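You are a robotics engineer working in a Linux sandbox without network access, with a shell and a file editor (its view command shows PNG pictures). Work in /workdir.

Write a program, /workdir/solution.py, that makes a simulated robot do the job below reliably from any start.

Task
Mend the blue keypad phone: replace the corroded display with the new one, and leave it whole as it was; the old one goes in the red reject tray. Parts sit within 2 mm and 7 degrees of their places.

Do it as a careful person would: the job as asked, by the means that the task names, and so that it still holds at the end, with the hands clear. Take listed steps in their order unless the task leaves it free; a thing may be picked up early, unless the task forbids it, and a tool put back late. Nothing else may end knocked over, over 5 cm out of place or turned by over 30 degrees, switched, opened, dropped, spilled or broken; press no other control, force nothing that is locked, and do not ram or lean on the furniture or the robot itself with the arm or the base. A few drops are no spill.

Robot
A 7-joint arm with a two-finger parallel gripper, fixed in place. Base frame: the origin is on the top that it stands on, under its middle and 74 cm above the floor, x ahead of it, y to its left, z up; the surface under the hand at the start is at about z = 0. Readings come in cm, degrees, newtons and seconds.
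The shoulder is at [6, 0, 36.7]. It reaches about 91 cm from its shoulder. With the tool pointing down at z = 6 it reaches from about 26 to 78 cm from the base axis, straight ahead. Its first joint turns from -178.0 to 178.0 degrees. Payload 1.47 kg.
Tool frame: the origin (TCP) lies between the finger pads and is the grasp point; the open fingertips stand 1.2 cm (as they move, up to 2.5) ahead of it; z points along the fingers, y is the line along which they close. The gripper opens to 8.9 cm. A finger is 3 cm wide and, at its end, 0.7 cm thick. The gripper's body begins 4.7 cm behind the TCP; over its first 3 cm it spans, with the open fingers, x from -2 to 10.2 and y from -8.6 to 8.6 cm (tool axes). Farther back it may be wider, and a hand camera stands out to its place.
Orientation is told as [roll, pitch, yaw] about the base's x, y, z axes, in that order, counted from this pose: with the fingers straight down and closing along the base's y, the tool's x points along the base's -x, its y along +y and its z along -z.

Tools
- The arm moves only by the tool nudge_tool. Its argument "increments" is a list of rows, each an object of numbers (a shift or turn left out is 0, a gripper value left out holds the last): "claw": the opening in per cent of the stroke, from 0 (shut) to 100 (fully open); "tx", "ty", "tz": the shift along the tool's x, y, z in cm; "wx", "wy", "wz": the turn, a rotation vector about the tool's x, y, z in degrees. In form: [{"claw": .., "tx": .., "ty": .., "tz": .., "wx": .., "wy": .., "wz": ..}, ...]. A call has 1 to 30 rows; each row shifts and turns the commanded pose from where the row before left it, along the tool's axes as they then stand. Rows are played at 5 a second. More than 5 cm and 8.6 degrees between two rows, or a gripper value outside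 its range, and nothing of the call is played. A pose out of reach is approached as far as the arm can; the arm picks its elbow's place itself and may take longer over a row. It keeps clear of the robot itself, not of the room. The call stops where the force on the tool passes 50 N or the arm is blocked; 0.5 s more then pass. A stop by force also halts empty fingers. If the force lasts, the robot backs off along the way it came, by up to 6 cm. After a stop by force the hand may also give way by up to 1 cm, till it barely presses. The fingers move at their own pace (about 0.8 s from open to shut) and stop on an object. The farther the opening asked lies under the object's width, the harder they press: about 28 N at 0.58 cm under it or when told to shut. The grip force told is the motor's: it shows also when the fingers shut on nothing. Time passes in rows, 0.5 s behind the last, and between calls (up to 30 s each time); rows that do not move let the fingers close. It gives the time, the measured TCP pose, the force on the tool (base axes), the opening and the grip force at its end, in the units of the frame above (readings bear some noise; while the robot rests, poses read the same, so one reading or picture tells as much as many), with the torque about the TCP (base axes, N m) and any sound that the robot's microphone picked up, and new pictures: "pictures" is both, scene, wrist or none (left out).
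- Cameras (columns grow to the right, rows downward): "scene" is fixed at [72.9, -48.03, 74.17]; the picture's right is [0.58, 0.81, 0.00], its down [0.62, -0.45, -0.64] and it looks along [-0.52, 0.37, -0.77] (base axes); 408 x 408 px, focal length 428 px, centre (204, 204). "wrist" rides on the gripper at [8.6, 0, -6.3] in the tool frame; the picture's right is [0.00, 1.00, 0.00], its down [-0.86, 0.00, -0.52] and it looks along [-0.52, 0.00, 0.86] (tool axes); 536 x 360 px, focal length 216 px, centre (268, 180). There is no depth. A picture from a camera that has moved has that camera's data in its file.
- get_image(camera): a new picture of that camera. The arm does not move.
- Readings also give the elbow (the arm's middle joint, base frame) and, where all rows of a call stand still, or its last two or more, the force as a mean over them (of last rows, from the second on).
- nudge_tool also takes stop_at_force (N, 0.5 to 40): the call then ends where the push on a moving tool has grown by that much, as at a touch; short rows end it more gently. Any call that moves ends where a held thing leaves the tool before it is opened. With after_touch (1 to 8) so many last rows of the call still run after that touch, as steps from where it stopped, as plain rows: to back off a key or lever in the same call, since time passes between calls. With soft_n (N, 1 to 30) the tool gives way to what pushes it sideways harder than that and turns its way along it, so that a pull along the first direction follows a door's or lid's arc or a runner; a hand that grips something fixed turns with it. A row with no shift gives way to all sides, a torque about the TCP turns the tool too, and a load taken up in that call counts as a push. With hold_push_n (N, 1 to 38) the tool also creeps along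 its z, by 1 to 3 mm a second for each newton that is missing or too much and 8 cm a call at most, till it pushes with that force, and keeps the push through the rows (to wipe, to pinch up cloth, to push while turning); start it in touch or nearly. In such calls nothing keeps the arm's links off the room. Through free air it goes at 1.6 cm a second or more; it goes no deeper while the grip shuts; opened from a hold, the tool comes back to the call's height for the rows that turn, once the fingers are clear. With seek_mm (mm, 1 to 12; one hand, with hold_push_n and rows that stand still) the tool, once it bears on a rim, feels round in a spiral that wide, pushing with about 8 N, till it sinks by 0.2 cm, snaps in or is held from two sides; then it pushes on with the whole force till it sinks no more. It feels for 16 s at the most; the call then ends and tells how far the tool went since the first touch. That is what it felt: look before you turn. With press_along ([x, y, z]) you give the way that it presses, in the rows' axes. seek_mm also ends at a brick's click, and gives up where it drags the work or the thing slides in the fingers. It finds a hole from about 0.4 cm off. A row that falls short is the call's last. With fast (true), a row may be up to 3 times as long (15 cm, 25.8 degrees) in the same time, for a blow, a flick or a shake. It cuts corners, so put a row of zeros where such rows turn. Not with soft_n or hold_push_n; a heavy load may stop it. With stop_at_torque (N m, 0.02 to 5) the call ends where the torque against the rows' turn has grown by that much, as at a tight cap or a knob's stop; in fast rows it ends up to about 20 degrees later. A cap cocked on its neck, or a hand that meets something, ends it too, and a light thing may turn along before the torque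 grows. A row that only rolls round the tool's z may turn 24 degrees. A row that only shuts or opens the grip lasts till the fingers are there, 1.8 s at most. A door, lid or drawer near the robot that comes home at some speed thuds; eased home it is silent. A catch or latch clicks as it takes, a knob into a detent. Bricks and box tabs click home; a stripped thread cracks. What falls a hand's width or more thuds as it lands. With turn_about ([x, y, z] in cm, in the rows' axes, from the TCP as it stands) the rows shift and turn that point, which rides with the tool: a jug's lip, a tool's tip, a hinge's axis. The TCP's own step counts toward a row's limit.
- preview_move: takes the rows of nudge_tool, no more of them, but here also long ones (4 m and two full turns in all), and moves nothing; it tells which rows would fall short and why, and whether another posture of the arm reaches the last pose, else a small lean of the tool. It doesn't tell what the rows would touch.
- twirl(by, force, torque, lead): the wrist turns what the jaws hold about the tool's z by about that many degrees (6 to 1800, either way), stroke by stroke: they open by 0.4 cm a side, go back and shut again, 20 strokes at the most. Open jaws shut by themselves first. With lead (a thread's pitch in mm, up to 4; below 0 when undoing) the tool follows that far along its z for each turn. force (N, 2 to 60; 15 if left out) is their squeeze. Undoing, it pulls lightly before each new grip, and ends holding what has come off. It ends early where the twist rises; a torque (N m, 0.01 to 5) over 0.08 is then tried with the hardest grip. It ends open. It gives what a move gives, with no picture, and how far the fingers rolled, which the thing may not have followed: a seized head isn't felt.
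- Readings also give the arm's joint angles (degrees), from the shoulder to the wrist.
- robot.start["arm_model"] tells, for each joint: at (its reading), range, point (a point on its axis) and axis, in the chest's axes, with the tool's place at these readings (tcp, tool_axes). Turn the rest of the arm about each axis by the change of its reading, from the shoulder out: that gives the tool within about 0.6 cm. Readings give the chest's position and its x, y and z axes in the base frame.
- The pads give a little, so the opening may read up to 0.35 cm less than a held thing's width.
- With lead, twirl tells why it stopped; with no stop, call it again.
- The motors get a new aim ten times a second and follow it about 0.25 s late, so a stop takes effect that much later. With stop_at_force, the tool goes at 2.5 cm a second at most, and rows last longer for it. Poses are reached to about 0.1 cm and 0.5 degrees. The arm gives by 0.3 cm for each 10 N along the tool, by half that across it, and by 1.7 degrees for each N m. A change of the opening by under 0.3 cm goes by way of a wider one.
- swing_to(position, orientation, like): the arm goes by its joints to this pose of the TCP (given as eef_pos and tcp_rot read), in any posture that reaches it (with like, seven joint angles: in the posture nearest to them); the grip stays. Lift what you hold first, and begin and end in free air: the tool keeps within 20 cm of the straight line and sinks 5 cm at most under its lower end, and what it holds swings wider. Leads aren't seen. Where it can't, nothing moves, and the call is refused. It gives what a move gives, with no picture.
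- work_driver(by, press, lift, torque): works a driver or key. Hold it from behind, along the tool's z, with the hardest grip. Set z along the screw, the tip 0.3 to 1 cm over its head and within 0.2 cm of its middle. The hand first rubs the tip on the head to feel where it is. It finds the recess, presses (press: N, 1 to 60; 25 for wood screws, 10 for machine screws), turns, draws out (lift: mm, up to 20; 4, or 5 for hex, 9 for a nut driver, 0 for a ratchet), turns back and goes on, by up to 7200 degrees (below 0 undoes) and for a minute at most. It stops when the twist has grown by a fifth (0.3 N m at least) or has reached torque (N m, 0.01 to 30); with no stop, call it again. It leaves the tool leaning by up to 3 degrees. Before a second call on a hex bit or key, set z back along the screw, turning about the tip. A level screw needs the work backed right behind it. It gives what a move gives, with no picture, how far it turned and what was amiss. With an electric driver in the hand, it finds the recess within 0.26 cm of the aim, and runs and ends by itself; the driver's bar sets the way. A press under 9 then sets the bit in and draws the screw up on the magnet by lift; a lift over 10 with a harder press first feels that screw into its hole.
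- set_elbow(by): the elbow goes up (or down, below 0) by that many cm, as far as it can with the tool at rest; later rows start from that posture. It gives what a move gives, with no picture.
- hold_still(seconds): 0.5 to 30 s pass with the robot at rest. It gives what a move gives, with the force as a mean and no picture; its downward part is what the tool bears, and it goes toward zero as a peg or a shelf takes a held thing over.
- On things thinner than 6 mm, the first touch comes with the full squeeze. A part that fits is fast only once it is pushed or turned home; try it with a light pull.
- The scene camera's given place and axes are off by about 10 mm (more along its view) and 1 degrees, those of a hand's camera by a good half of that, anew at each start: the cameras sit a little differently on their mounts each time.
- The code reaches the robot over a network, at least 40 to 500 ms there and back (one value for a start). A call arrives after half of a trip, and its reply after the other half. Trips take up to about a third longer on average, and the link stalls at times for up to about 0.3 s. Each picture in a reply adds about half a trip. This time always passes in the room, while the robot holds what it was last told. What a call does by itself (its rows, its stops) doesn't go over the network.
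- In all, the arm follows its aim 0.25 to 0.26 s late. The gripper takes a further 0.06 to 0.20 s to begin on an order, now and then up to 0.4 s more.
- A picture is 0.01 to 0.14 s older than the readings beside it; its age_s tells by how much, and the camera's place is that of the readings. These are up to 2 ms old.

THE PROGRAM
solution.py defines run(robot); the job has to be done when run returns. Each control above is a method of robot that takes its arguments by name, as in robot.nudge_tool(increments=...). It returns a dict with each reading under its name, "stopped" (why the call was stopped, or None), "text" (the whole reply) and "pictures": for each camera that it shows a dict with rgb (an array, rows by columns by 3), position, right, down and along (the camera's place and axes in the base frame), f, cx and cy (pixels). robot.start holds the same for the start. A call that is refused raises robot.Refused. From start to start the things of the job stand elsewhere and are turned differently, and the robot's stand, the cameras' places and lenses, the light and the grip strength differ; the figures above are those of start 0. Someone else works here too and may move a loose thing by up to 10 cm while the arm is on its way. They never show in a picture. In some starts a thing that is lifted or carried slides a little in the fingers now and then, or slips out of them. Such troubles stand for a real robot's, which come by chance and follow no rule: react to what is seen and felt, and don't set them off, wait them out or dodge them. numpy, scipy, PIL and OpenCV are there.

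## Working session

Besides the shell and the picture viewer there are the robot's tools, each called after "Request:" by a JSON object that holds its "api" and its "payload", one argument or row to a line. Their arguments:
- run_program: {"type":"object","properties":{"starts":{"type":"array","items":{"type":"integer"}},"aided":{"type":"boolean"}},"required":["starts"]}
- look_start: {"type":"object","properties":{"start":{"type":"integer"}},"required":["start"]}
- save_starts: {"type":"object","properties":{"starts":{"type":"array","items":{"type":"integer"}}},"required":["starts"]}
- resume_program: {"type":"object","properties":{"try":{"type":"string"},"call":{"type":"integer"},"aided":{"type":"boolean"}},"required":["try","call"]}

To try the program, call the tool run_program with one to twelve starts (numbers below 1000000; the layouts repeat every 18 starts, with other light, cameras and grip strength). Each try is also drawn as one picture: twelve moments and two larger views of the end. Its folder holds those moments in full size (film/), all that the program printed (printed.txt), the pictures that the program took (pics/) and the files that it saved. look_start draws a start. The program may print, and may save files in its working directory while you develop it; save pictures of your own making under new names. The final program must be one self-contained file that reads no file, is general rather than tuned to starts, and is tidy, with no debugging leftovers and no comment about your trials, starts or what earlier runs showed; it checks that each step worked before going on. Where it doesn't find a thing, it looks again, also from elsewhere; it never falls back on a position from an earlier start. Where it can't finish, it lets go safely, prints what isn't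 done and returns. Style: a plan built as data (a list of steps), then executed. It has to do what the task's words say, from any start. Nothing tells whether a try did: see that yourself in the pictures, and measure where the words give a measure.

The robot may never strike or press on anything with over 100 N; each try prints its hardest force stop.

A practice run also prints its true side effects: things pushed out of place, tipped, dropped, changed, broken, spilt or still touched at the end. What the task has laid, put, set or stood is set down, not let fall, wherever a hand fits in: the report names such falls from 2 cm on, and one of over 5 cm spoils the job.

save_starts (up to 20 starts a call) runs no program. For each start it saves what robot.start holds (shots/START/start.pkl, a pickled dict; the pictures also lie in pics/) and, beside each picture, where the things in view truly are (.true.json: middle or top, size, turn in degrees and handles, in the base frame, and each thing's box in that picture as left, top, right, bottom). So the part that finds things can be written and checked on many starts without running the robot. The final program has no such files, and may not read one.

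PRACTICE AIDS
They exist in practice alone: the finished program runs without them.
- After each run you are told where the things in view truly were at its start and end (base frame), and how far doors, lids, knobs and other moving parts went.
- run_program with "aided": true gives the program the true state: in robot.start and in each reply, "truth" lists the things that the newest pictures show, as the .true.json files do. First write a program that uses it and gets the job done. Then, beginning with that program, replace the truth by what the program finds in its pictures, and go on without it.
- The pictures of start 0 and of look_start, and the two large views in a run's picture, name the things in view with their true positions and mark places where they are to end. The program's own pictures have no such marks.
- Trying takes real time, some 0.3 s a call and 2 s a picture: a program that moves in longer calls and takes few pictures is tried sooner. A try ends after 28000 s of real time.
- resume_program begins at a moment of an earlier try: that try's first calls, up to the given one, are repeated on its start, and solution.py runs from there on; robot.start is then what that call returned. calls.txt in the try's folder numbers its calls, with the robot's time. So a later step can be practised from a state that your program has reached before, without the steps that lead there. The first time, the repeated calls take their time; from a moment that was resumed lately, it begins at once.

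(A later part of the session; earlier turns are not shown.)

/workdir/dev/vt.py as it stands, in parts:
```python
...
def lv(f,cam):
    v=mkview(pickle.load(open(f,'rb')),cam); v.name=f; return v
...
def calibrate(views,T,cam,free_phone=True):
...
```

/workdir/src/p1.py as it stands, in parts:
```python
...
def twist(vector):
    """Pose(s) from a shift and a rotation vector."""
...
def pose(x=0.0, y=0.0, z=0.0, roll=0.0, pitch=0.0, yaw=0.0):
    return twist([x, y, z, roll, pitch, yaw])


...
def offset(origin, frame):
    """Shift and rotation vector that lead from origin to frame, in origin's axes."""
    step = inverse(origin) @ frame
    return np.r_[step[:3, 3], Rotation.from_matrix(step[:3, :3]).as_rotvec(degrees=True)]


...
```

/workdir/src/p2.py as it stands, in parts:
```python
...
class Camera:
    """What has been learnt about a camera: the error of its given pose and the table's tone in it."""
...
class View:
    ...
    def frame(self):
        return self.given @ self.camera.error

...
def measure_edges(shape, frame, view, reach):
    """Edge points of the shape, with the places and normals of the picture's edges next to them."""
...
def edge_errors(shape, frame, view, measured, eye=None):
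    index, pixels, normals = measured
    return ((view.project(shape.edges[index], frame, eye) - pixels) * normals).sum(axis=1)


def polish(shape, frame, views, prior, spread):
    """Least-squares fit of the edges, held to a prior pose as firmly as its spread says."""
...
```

View /workdir/a.png

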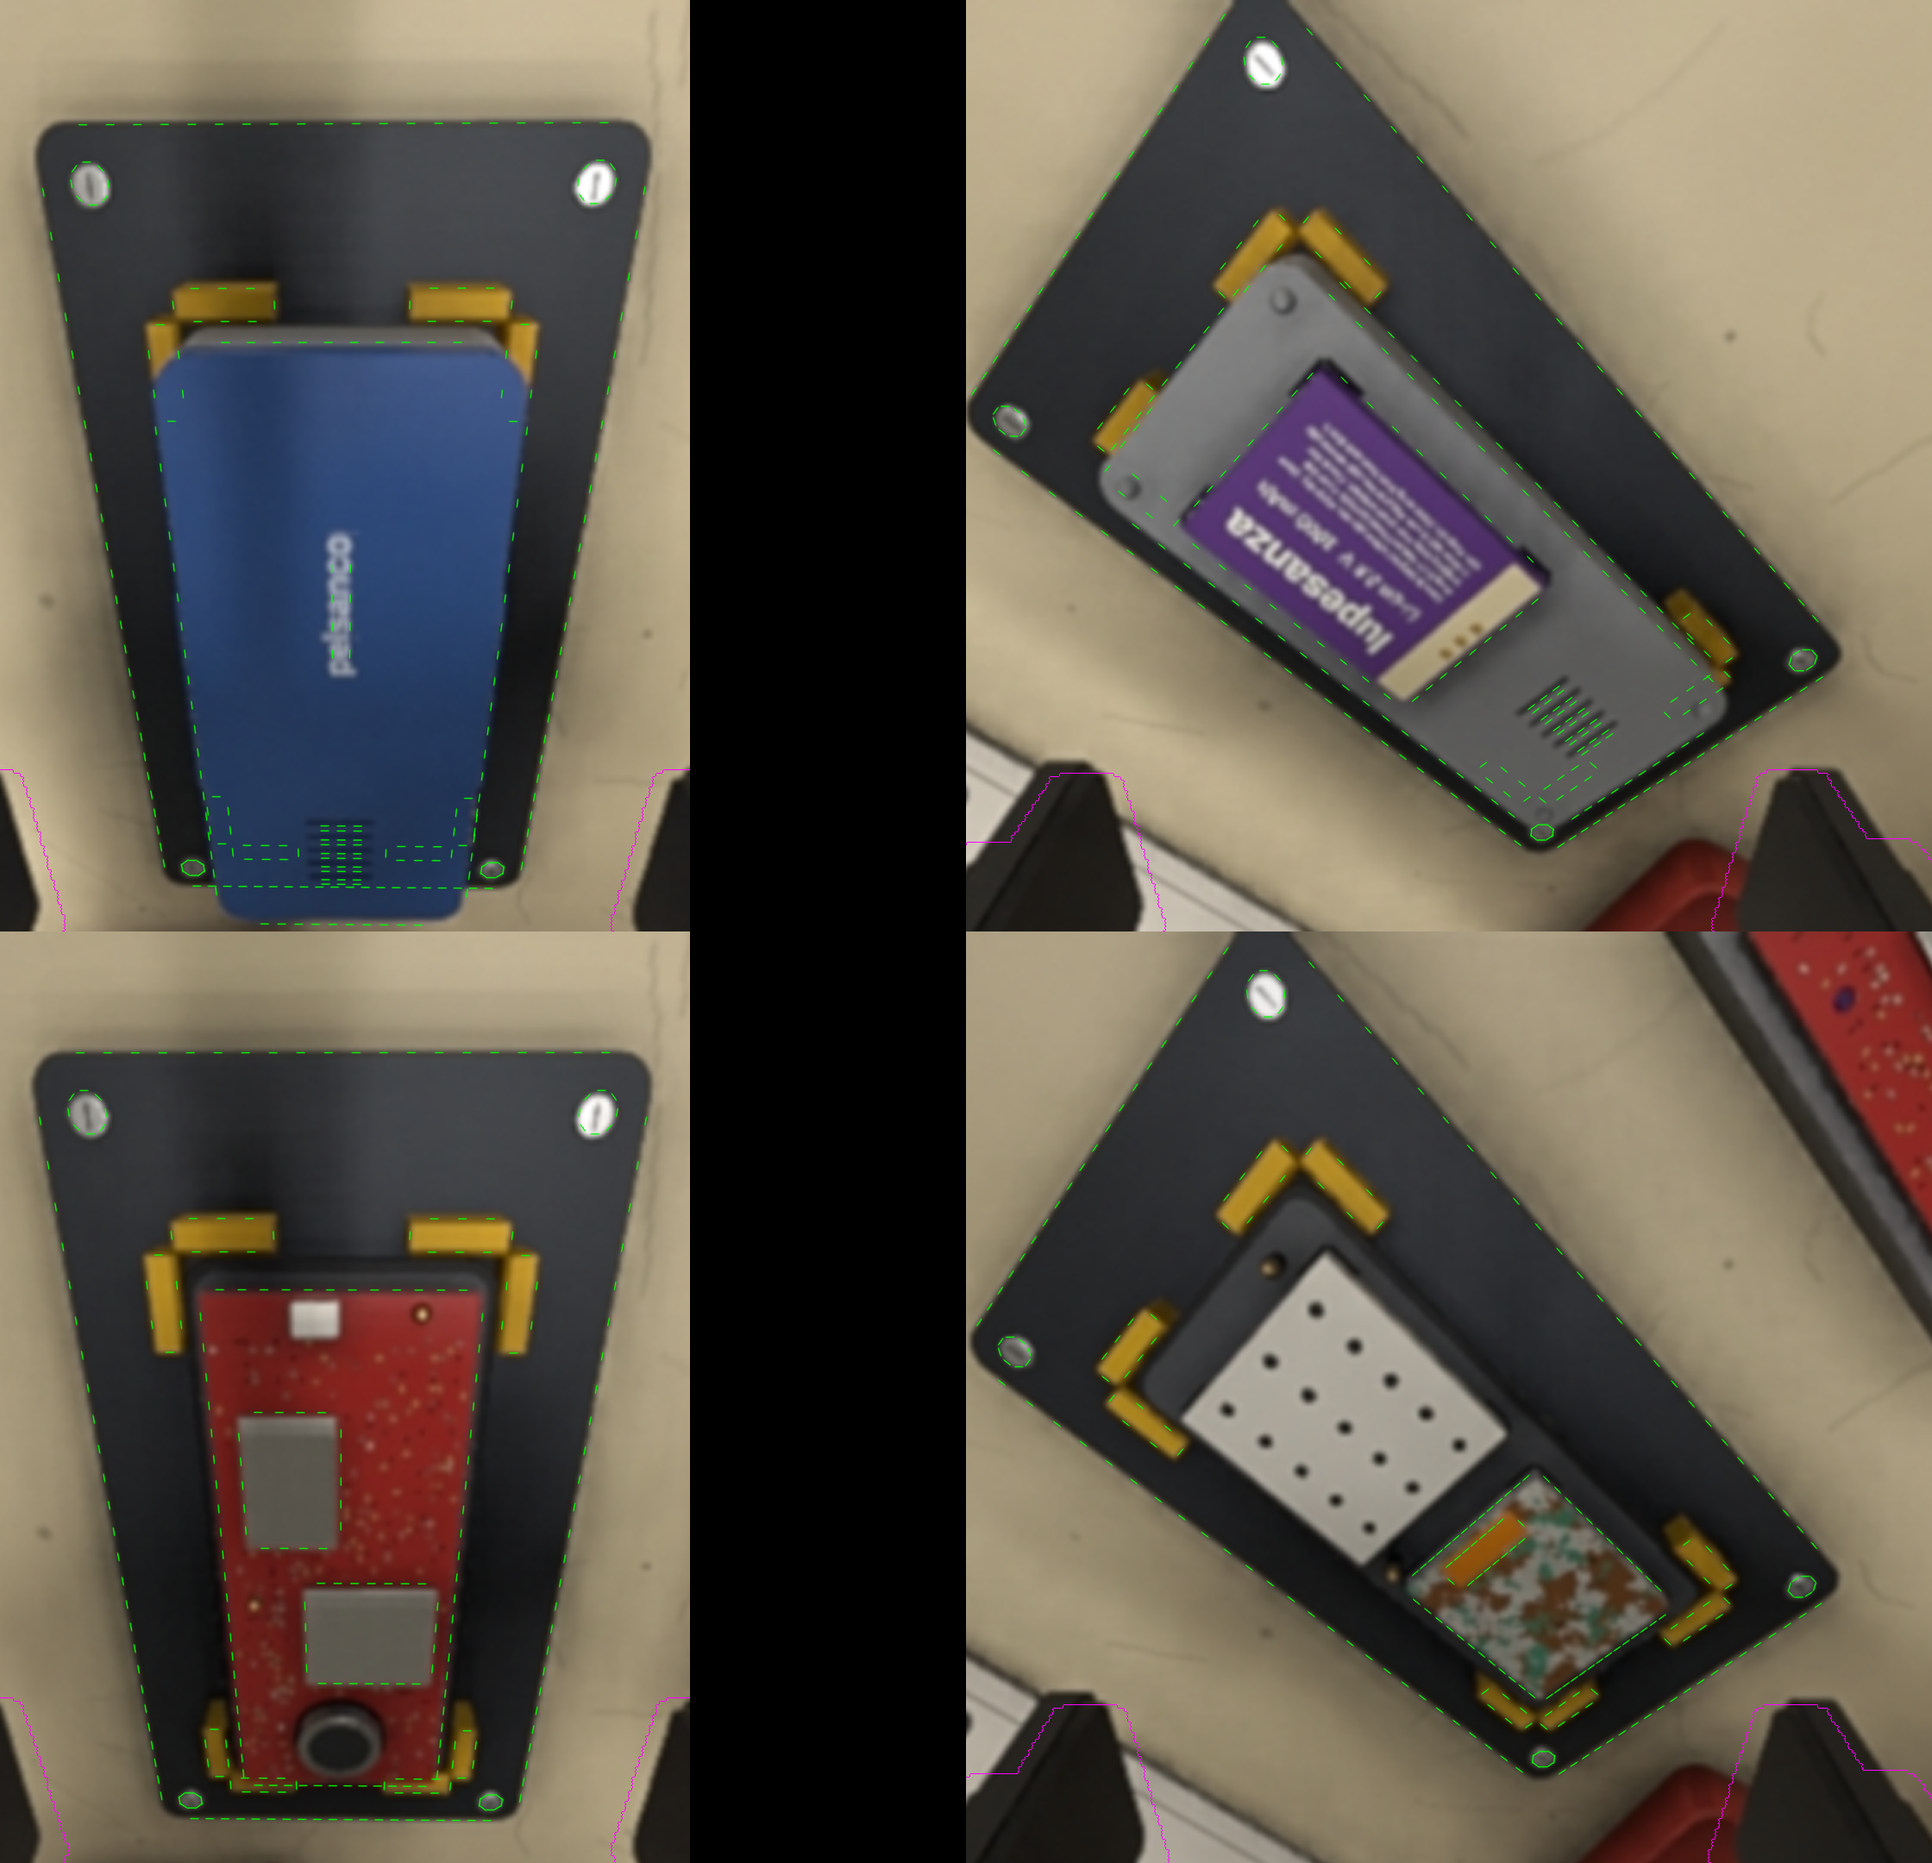

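```bash
cd /workdir; cat > dev/geofit.py <<'E'
exec(open('/workdir/dev/vt.py').read())
from scipy.sparse import lil_matrix
RUNS=[('022_start16',pose(35,10),pose(56.6,7.8,1.3,yaw=-32)),('022_start29',pose(10,-35,yaw=-90),pose(12.7,-55.8,1.3,yaw=-54))]
ST={'A':[('cover',COVER,pose(z=3.3))],'B':[('hous',HOUSING,pose(z=1.9))],'C':[('board',BOARD,pose(z=2.5))],'D':[('disp',OLD_DISPLAY,pose(-3,0,2))],'E':[]}
keys={}
def K(k): return keys.setdefault(k,len(keys))
def design(name,sh):
    out=[]
    for P,o,w,b in zip(sh.edges,sh.outward,sh.wall,sh.block):
        b=int(b); lvl='bot' if w>0 else 'top'; row=[]
        if name=='fix':
            g='plate' if b==0 else 'screw' if b<6 else 'gend' if b<10 else 'gside'; sg=np.sign(P[:2])
            if g=='screw': row=[(K('screw r'),o),(K('screw x'),[sg[0],0,0]),(K('screw y'),[0,sg[1],0])]
            else: row=[(K(f'{g} {np.round(o[:2]*sg).astype(int)}'),o)]
            if not(g=='plate' and lvl=='bot'): row.append((K(f'{g} z'),[0,0,1]))
        else:
            row=[(K(f'{name} b{b} {np.round(o[:2]).astype(int)}'),o),(K(f'{name} b{b} z {lvl}'),[0,0,1])]
        out.append(row)
    return out
SH={'fix':FIXTURE,**{n:s for v in ST.values() for n,s,_ in v}}
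DS={n:design(n,s) for n,s in SH.items()}; NK=len(keys)
B={}
for n,d in DS.items():
    B[n]=np.zeros((len(d),3,NK))
    for i,row in enumerate(d):
        for k,v in row: B[n][i,:,k]+=v
E0={n:s.edges.copy() for n,s in SH.items()}
data=[]
for run,T,_ in RUNS:
    cam=Camera(); V=[lv(f,cam) for f in sorted(glob.glob(f'/workdir/runs/{run}/*_[ABCDE].pkl'))]
    T2,r=calibrate(V[1::4],T,cam); data.append([cam,V,T2,T])
g=np.zeros(NK)
for it in range(4):
    obs=[]
    for j,(cam,V,T,_) in enumerate(data):
        for v in V:
            st=v.name[-5]
            for n,s,H in [('fix',FIXTURE,np.eye(4))]+ST[st]:
                m=measure_edges(s,T@H,v,2.0 if it<2 else 1.5)
                if n=='fix' and st in 'ABC': k=(s.block[m[0]]<6); m=tuple(a[k] for a in m)
                obs.append((j,v,n,s,H,m))
    def err(x,split=False):
        for n,s in SH.items(): s.edges=E0[n]+B[n]@x[18:]
        e=[edge_errors(s,data[j][2]@pose(x[9*j+6],x[9*j+7],yaw=x[9*j+8])@H,v,m,v.frame@twist(x[9*j:9*j+6])) for j,v,n,s,H,m in obs]
        return e if split else np.r_[np.concatenate(e),x[18:]/.3]
    r=least_squares(err,np.r_[np.zeros(18),g],loss='soft_l1',f_scale=.25,max_nfev=8); x=r.x; g=x[18:]; es=err(x,True)
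    for j,d in enumerate(data): d[0].error=d[0].error@twist(x[9*j:9*j+6]); d[2]=d[2]@pose(x[9*j+6],x[9*j+7],yaw=x[9*j+8])
    print(it,np.median(np.abs(r.fun)),[(offset(np.eye(4),d[0].error),offset(d[3],d[2])[[0,1,5]]) for d in data])
print('; '.join(f'{k} {g[i]:+.2f}' for k,i in keys.items() if abs(g[i])>1e-4))
for n in SH: print(n,np.median(np.abs(np.concatenate([e for e,o in zip(es,obs) if o[2]==n]))))
for cam,V,T,_ in data:
    print(np.array([offset(T,polish(FIXTURE,T,[v],T,np.array([1,1,1,.05,.05,3])))[[0,1,2,5]] for v in V if v.name[-5] in 'CD']).T)
E
time python3 dev/geofit.py
```

```text
0 0.19994386530275465 [(array([ 0.07,  0.42,  0.27,  0.34, -0.37, -0.56]), array([-0.06, -0.02,  0.18])), (array([-0.7 ,  0.21, -0.18, -0.24, -0.55, -0.05]), array([-0.01, -0.01, -0.05]))]
1 0.1969893674405158 [(array([ 0.07,  0.42,  0.26,  0.34, -0.38, -0.54]), array([-0.06, -0.02,  0.17])), (array([-0.7 ,  0.21, -0.2 , -0.25, -0.53, -0.08]), array([-0.01, -0.01, -0.02]))]
2 0.19442106696097133 [(array([ 0.07,  0.42,  0.26,  0.34, -0.38, -0.54]), array([-0.06, -0.02,  0.16])), (array([-0.71,  0.2 , -0.2 , -0.25, -0.52, -0.08]), array([-0.01, -0.01, -0.01]))]
3 0.1943894821029089 [(array([ 0.07,  0.42,  0.25,  0.34, -0.38, -0.55]), array([-0.06, -0.02,  0.17])), (array([-0.71,  0.2 , -0.2 , -0.25, -0.52, -0.08]), array([-0.01, -0.01, -0.01]))]
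plate [0 1] +0.10; plate z -0.12; plate [1 0] +0.11; screw r -0.01; screw x +0.02; screw y +0.01; screw z -0.02; gend [0 1] -0.00; gend z -0.04; gend [ 0 -1] -0.02; gend [1 0] +0.01; gend [-1  0] -0.06; gside [0 1] +0.00; gside z -0.04; gside [ 0 -1] -0.03; gside [1 0] +0.06; gside [-1  0] -0.03; cover b0 [ 0 -1] +0.01; cover b0 z top -0.10; cover b0 z bot +0.07; cover b0 [0 1] +0.00; cover b0 [-1  0] +0.01; cover b0 [1 0] +0.01; hous b0 [ 0 -1] +0.01; hous b0 z top -0.06; hous b0 z bot -0.14; hous b0 [0 1] +0.01; hous b0 [-1  0] +0.01; hous b0 [1 0] +0.02; hous b1 [ 0 -1] -0.01; hous b1 z top -0.13; hous b1 z bot -0.05; hous b1 [0 1] -0.01; hous b1 [-1  0] -0.06; hous b1 [1 0] +0.00; board b0 [ 0 -1] +0.01; board b0 z top -0.06; board b0 z bot +0.01; board b0 [0 1] +0.03; board b0 [-1  0] +0.02; board b0 [1 0] +0.01; board b1 [ 0 -1] -0.00; board b1 z top +0.04; board b1 z bot +0.20; board b1 [0 1] +0.00; board b1 [-1  0] -0.01; board b1 [1 0] +0.00; board b2 [ 0 -1] -0.06; board b2 z top -0.02; board b2 z bot +0.13; board b2 [0 1] -0.00; board b2 [-1  0] -0.01; board b2 [1 0] -0.00; disp b0 [ 0 -1] +0.01; disp b0 z top -0.11; disp b0 z bot -0.05; disp b0 [0 1] +0.01; disp b0 [-1  0] +0.01; disp b0 [1 0] +0.01; disp b1 [ 0 -1] +0.05; disp b1 z top -0.03; disp b1 [0 1] +0.01; disp b1 [-1  0] +0.01; disp b1 [1 0] +0.09
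fix 0.18718085823425767
cover 0.2938555755613352
hous 0.20026016936051416
board 0.19168496704087445
disp 0.19794930133025937
[[-0.    0.01 -0.01 -0.01 -0.02  0.01  0.    0.01 -0.    0.01  0.01  0.03  0.01 -0.01]
 [ 0.02  0.01 -0.01 -0.    0.01  0.   -0.01  0.01 -0.   -0.01  0.01  0.01  0.01  0.  ]
 [-0.02 -0.03  0.01  0.01  0.02 -0.   -0.   -0.02 -0.01 -0.03 -0.01 -0.    0.02  0.01]
 [-0.   -0.05 -0.   -0.01  0.04  0.04  0.06 -0.03 -0.02 -0.03 -0.03  0.02  0.06  0.04]]
[[-0.    0.    0.   -0.01  0.   -0.    0.02 -0.02  0.01  0.    0.   -0.    0.03  0.02]
 [-0.02 -0.01  0.01 -0.    0.02  0.01 -0.01 -0.02  0.   -0.01 -0.    0.01  0.01 -0.02]
 [ 0.01  0.01  0.02  0.04  0.01 -0.   -0.05  0.01 -0.01  0.02  0.04 -0.   -0.02 -0.03]
 [-0.04 -0.06 -0.01 -0.03  0.    0.03  0.04 -0.06 -0.06  0.    0.01 -0.01  0.08 -0.  ]]
real	1m6.253s
user	1m10.827s
sys	0m1.710s
```

```bash
cd /workdir; ls; ls src dev runs; wc -l src/*.py; cat src/p1.py
```

```text
a.png
b.png
dev
m_2.png
m_scene.png
m_wrist.png
pics
runs
shots
solution.py
src
start0
dev:
calib0.py
col.py
col2.py
e0.npy
e1.py
e10.py
e11.py
e12.py
e13.py
e14.py
e15.py
e16.npy
e16.py
e2.py
e3.py
e4.py
e5.py
e6.py
e7.py
e8.py
e9.py
geo.py
geofit.py
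kin.py
lay.py
lib.py
lib2.py
mont.py
orth.py
vt.py

runs:
002_start0
003_start0
004_start0
005_start0
006_start0
007_start0
008_start0
009_start0
010_start0
010_start11
010_start16
010_start18
011_start17
011_start6
012_start0
013_start16
014_start16
015_start16
016_start16
017_start16
018_start16
019_start16
020_start10
020_start17
020_start4
020_start9
021_start10
021_start17
021_start4
021_start9
022_start16
022_start29

src:
p1.py
p2.py
p3.py
  173 src/p1.py
  247 src/p2.py
   21 src/p3.py
  441 total
"""Mend the blue keypad phone: swap its corroded display for the new one and close it again.

Lengths are in cm, angles in degrees and forces in newtons.  Poses are 4 x 4 matrices in the
robot's base frame.  The frame of a thing lies in the middle of its underside, with x along it.
"""
import itertools
from collections import namedtuple

import cv2
import numpy as np
from scipy.optimize import least_squares
from scipy.spatial.transform import Rotation

RANDOM = np.random.default_rng(1)


class Trouble(Exception):
    """Something that keeps a step from being done."""


# ---------------------------------------------------------------- poses

def twist(vector):
    """Pose(s) from a shift and a rotation vector."""
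    vector = np.asarray(vector, float)
    result = np.zeros(vector.shape[:-1] + (4, 4))
    result[..., :3, :3] = Rotation.from_rotvec(vector[..., 3:], degrees=True).as_matrix()
    result[..., :3, 3] = vector[..., :3]
    result[..., 3, 3] = 1
    return result


def pose(x=0.0, y=0.0, z=0.0, roll=0.0, pitch=0.0, yaw=0.0):
    return twist([x, y, z, roll, pitch, yaw])


def inverse(frame):
    return np.linalg.inv(frame)


def offset(origin, frame):
    """Shift and rotation vector that lead from origin to frame, in origin's axes."""
    step = inverse(origin) @ frame
    return np.r_[step[:3, 3], Rotation.from_matrix(step[:3, :3]).as_rotvec(degrees=True)]


def place(frame, points):
    """Points given in a frame (or in many frames), seen from outside it."""
    return points @ np.swapaxes(frame[..., :3, :3], -1, -2) + frame[..., None, :3, 3]


def raised(frame, height):
    return pose(z=height) @ frame


def heading(frame):
    return np.degrees(np.arctan2(frame[1, 0], frame[0, 0]))


def tilt(frame):
    return np.degrees(np.arccos(min(1.0, abs(frame[2, 2]))))


def levelled(frame, height=0.0):
    return pose(frame[0, 3], frame[1, 3], height, yaw=heading(frame))


def distance(first, second):
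    return np.linalg.norm(first[:3, 3] - second[:3, 3])


# ---------------------------------------------------------------- what the things look like

# A block's top shows its colour.  Its outline is "sharp" (good for measuring), "faint" or None.
Block = namedtuple("Block", "colour x y z outline corner", defaults=("sharp", 0.0))


def spaced(low, high, step):
    """Middles of equal cells, about one step long, between low and high."""
    count = max(1, int(round((high - low) / step)))
    return low + (np.arange(count) + 0.5) * (high - low) / count


def rim(block, step):
    """Points along the outline of a block, each with its outward direction."""
    (x0, x1), (y0, y1), corner = block.x, block.y, block.corner
    if 2 * corner >= x1 - x0 - 1e-6:
        angles = np.radians(np.arange(0, 360, 45))
        return [((x0 + x1) / 2 + corner * c, (y0 + y1) / 2 + corner * s, c, s)
                for c, s in zip(np.cos(angles), np.sin(angles))]
    cut = max(corner, 0.15)
    along = spaced(x0 + cut, x1 - cut, step) if x1 - x0 > 2 * cut else []
    across = spaced(y0 + cut, y1 - cut, 0.7 * step) if y1 - y0 > 2 * cut else []
    return ([(x, y, 0, side) for x in along for y, side in ((y0, -1), (y1, 1))]
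            + [(x, y, side, 0) for y in across for x, side in ((x0, -1), (x1, 1))])


class Shape:
    """A thing made of blocks: coloured spots and edges to see it by, and solids to keep clear of."""

    def __init__(self, blocks, clue, step, solids=None, frame=np.eye(4)):
        self.clue, self.frame = clue, frame
        self.solids = np.array([block[1:4] for block in solids or blocks if block.z[1] > block.z[0]])
        spots, colours, edges = [], [], []
        for index, block in enumerate(blocks):
            grain = step / 2 if block.colour == clue and np.ptp(block.x) < 2 * step else step
            for x, y in itertools.product(spaced(*block.x, grain), spaced(*block.y, grain)):
                covered = any(b.x[0] - 0.1 < x < b.x[1] + 0.1 and b.y[0] - 0.1 < y < b.y[1] + 0.1
                              for b in blocks[index + 1:])
                if block.colour and not covered:
                    spots.append((x, y, block.z[1]))
                    colours.append(block.colour)
            for x, y, out_x, out_y in rim(block, 0.7 * step) if block.outline else []:
                wall, sharp = block.z[1] - block.z[0], block.outline == "sharp"
                edges.append((x, y, block.z[1], out_x, out_y, -wall, sharp, index))
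                if wall:
                    edges.append((x, y, block.z[0], out_x, out_y, wall, sharp, index))
        edges = np.array(edges)
        self.spots, self.colours = place(frame, np.array(spots)), np.array(colours)
        self.edges = place(frame, edges[:, :3])
        self.outward = np.c_[edges[:, 3:5], np.zeros(len(edges))] @ frame[:3, :3].T
        self.along = np.cross(frame[:3, 2], self.outward)
        self.wall = edges[:, 5]
        self.sharp = edges[:, 6] > 0
        self.block = edges[:, 7]


def span(first, second):
    return min(first, second), max(first, second)


def slots(height):
    return [Block(None, (x - 0.07, x + 0.07), (-0.65, 0.65), (height, height), "faint")
            for x in (-4.7, -4.3, -3.9, -3.5, -3.1)]


CORNERS = list(itertools.product((-1, 1), repeat=2))
PLATE = Block("dark", (-8.9, 8.9), (-4.9, 4.9), (0, 0.8), corner=0.6)
SCREWS = [Block(None, span(7.8 * a, 8.4 * a), span(3.8 * b, 4.4 * b), (0.85, 0.85), corner=0.3)
          for a, b in CORNERS]
GUIDES = ([Block("amber", span(6.15 * a, 6.65 * a), span(1.1 * b, 2.75 * b), (1.8, 1.8)) for a, b in CORNERS]
          + [Block("amber", span(4.5 * a, 6.1 * a), span(2.75 * b, 3.25 * b), (1.8, 1.8)) for a, b in CORNERS])
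FASCIA = Block(None, (-6.1, 6.1), (-2.7, 2.7), (0.8, 2.0), None)
KEYPAD = Block(None, (0.3, 4.9), (-2.1, 2.1), (2.0, 2.5), None)
PINS = [Block(None, (x - 0.15, x + 0.15), (y - 0.15, y + 0.15), (2.0, 2.8), None)
        for x, y in ((-0.3, 1.7), (5.3, -1.3))]
FIXTURE_SOLIDS = [PLATE, FASCIA, KEYPAD] + PINS + [guide._replace(z=(0.8, 1.9)) for guide in GUIDES]
LID = Block("blue", (-6.1, 6.1), (-2.7, 2.7), (0, 0.8), corner=0.8)
TAB = Block("orange", (1.4, 2.05), (-1.0, 1.0), (0.5, 0.5))
BIG_CAN = Block("light", (-2.2, 0.2), (-1.9, 0.7), (0.1, 0.28))

FIXTURE = Shape([PLATE, FASCIA] + SCREWS + GUIDES, "amber", 0.9, FIXTURE_SOLIDS)
PHONE = Shape([PLATE] + SCREWS + [LID._replace(z=(3.3, 4.1))], "blue", 1.0)
COVER = Shape([LID, Block("light", (0.7, 3.2), (-0.15, 0.15), (0.8, 0.8), "faint")] + slots(0.8), "blue", 0.8)
HOUSING = Shape([Block("grey", (-6.1, 6.1), (-2.7, 2.7), (0, 1.4), corner=0.8),
                 Block("purple", (-0.9, 4.5), (-1.9, 1.9), (1.4, 2.0)),
                 Block(None, (-0.9, -0.2), (-1.9, 1.9), (2.0, 2.0), None)] + slots(1.4), "purple", 0.8)
BOARD = Shape([Block("red", (-5.5, 5.7), (-2.25, 2.25), (0, 0.1)), BIG_CAN,
               Block("light", (1.1, 3.7), (0.0, 1.75), (0.1, 0.28)),
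               Block(None, (-4.7, -2.9), (-0.9, 0.9), (0.1, 0.6), None),
               Block("dark", (-4.2, -3.4), (-0.4, 0.4), (0.6, 0.6), None)], "red", 0.7)
OLD_DISPLAY = Shape([Block("stained", (-2.2, 2.2), (-1.9, 1.9), (0, 0.5)), TAB], "orange", 0.5)
NEW_DISPLAY = Shape([Block("light", (-2.2, 2.2), (-1.9, 1.9), (0, 0.5)), TAB], "orange", 0.5)
STAND = Shape([Block("light", (-3.5, 3.5), (-3.0, 3.0), (0, 0.5), corner=0.5),
               Block("pink", (-1.6, 1.6), (-1.2, 1.2), (0.5, 1.3))], "pink", 0.7)
TRAY = Shape([Block("red", (-6, 6), (-4.5, 4.5), (0, 2.0), corner=1.0)], "red", 1.0,
             [Block(None, (-6, 6), (-4.5, 4.5), (0, 0.4))]
             + [Block(None, span(5.6 * a, 6 * a), (-4.5, 4.5), (0, 2.0)) for a in (-1, 1)]
             + [Block(None, (-6, 6), span(4.1 * a, 4.5 * a), (0, 2.0)) for a in (-1, 1)])
LEAFLET = Shape([Block("table", (-24, 24), (-3, 8), (0, 0), None),
                 Block("paper", (-21, 21), (0, 20), (0, 0), "faint"),
                 Block(None, (-19.4, 19.4), (1.6, 20), (0, 0), None)], "paper", 1.5,
                [Block(None, (-21, 21), (0, 30.5), (-8, 0))], pose(roll=61))
```

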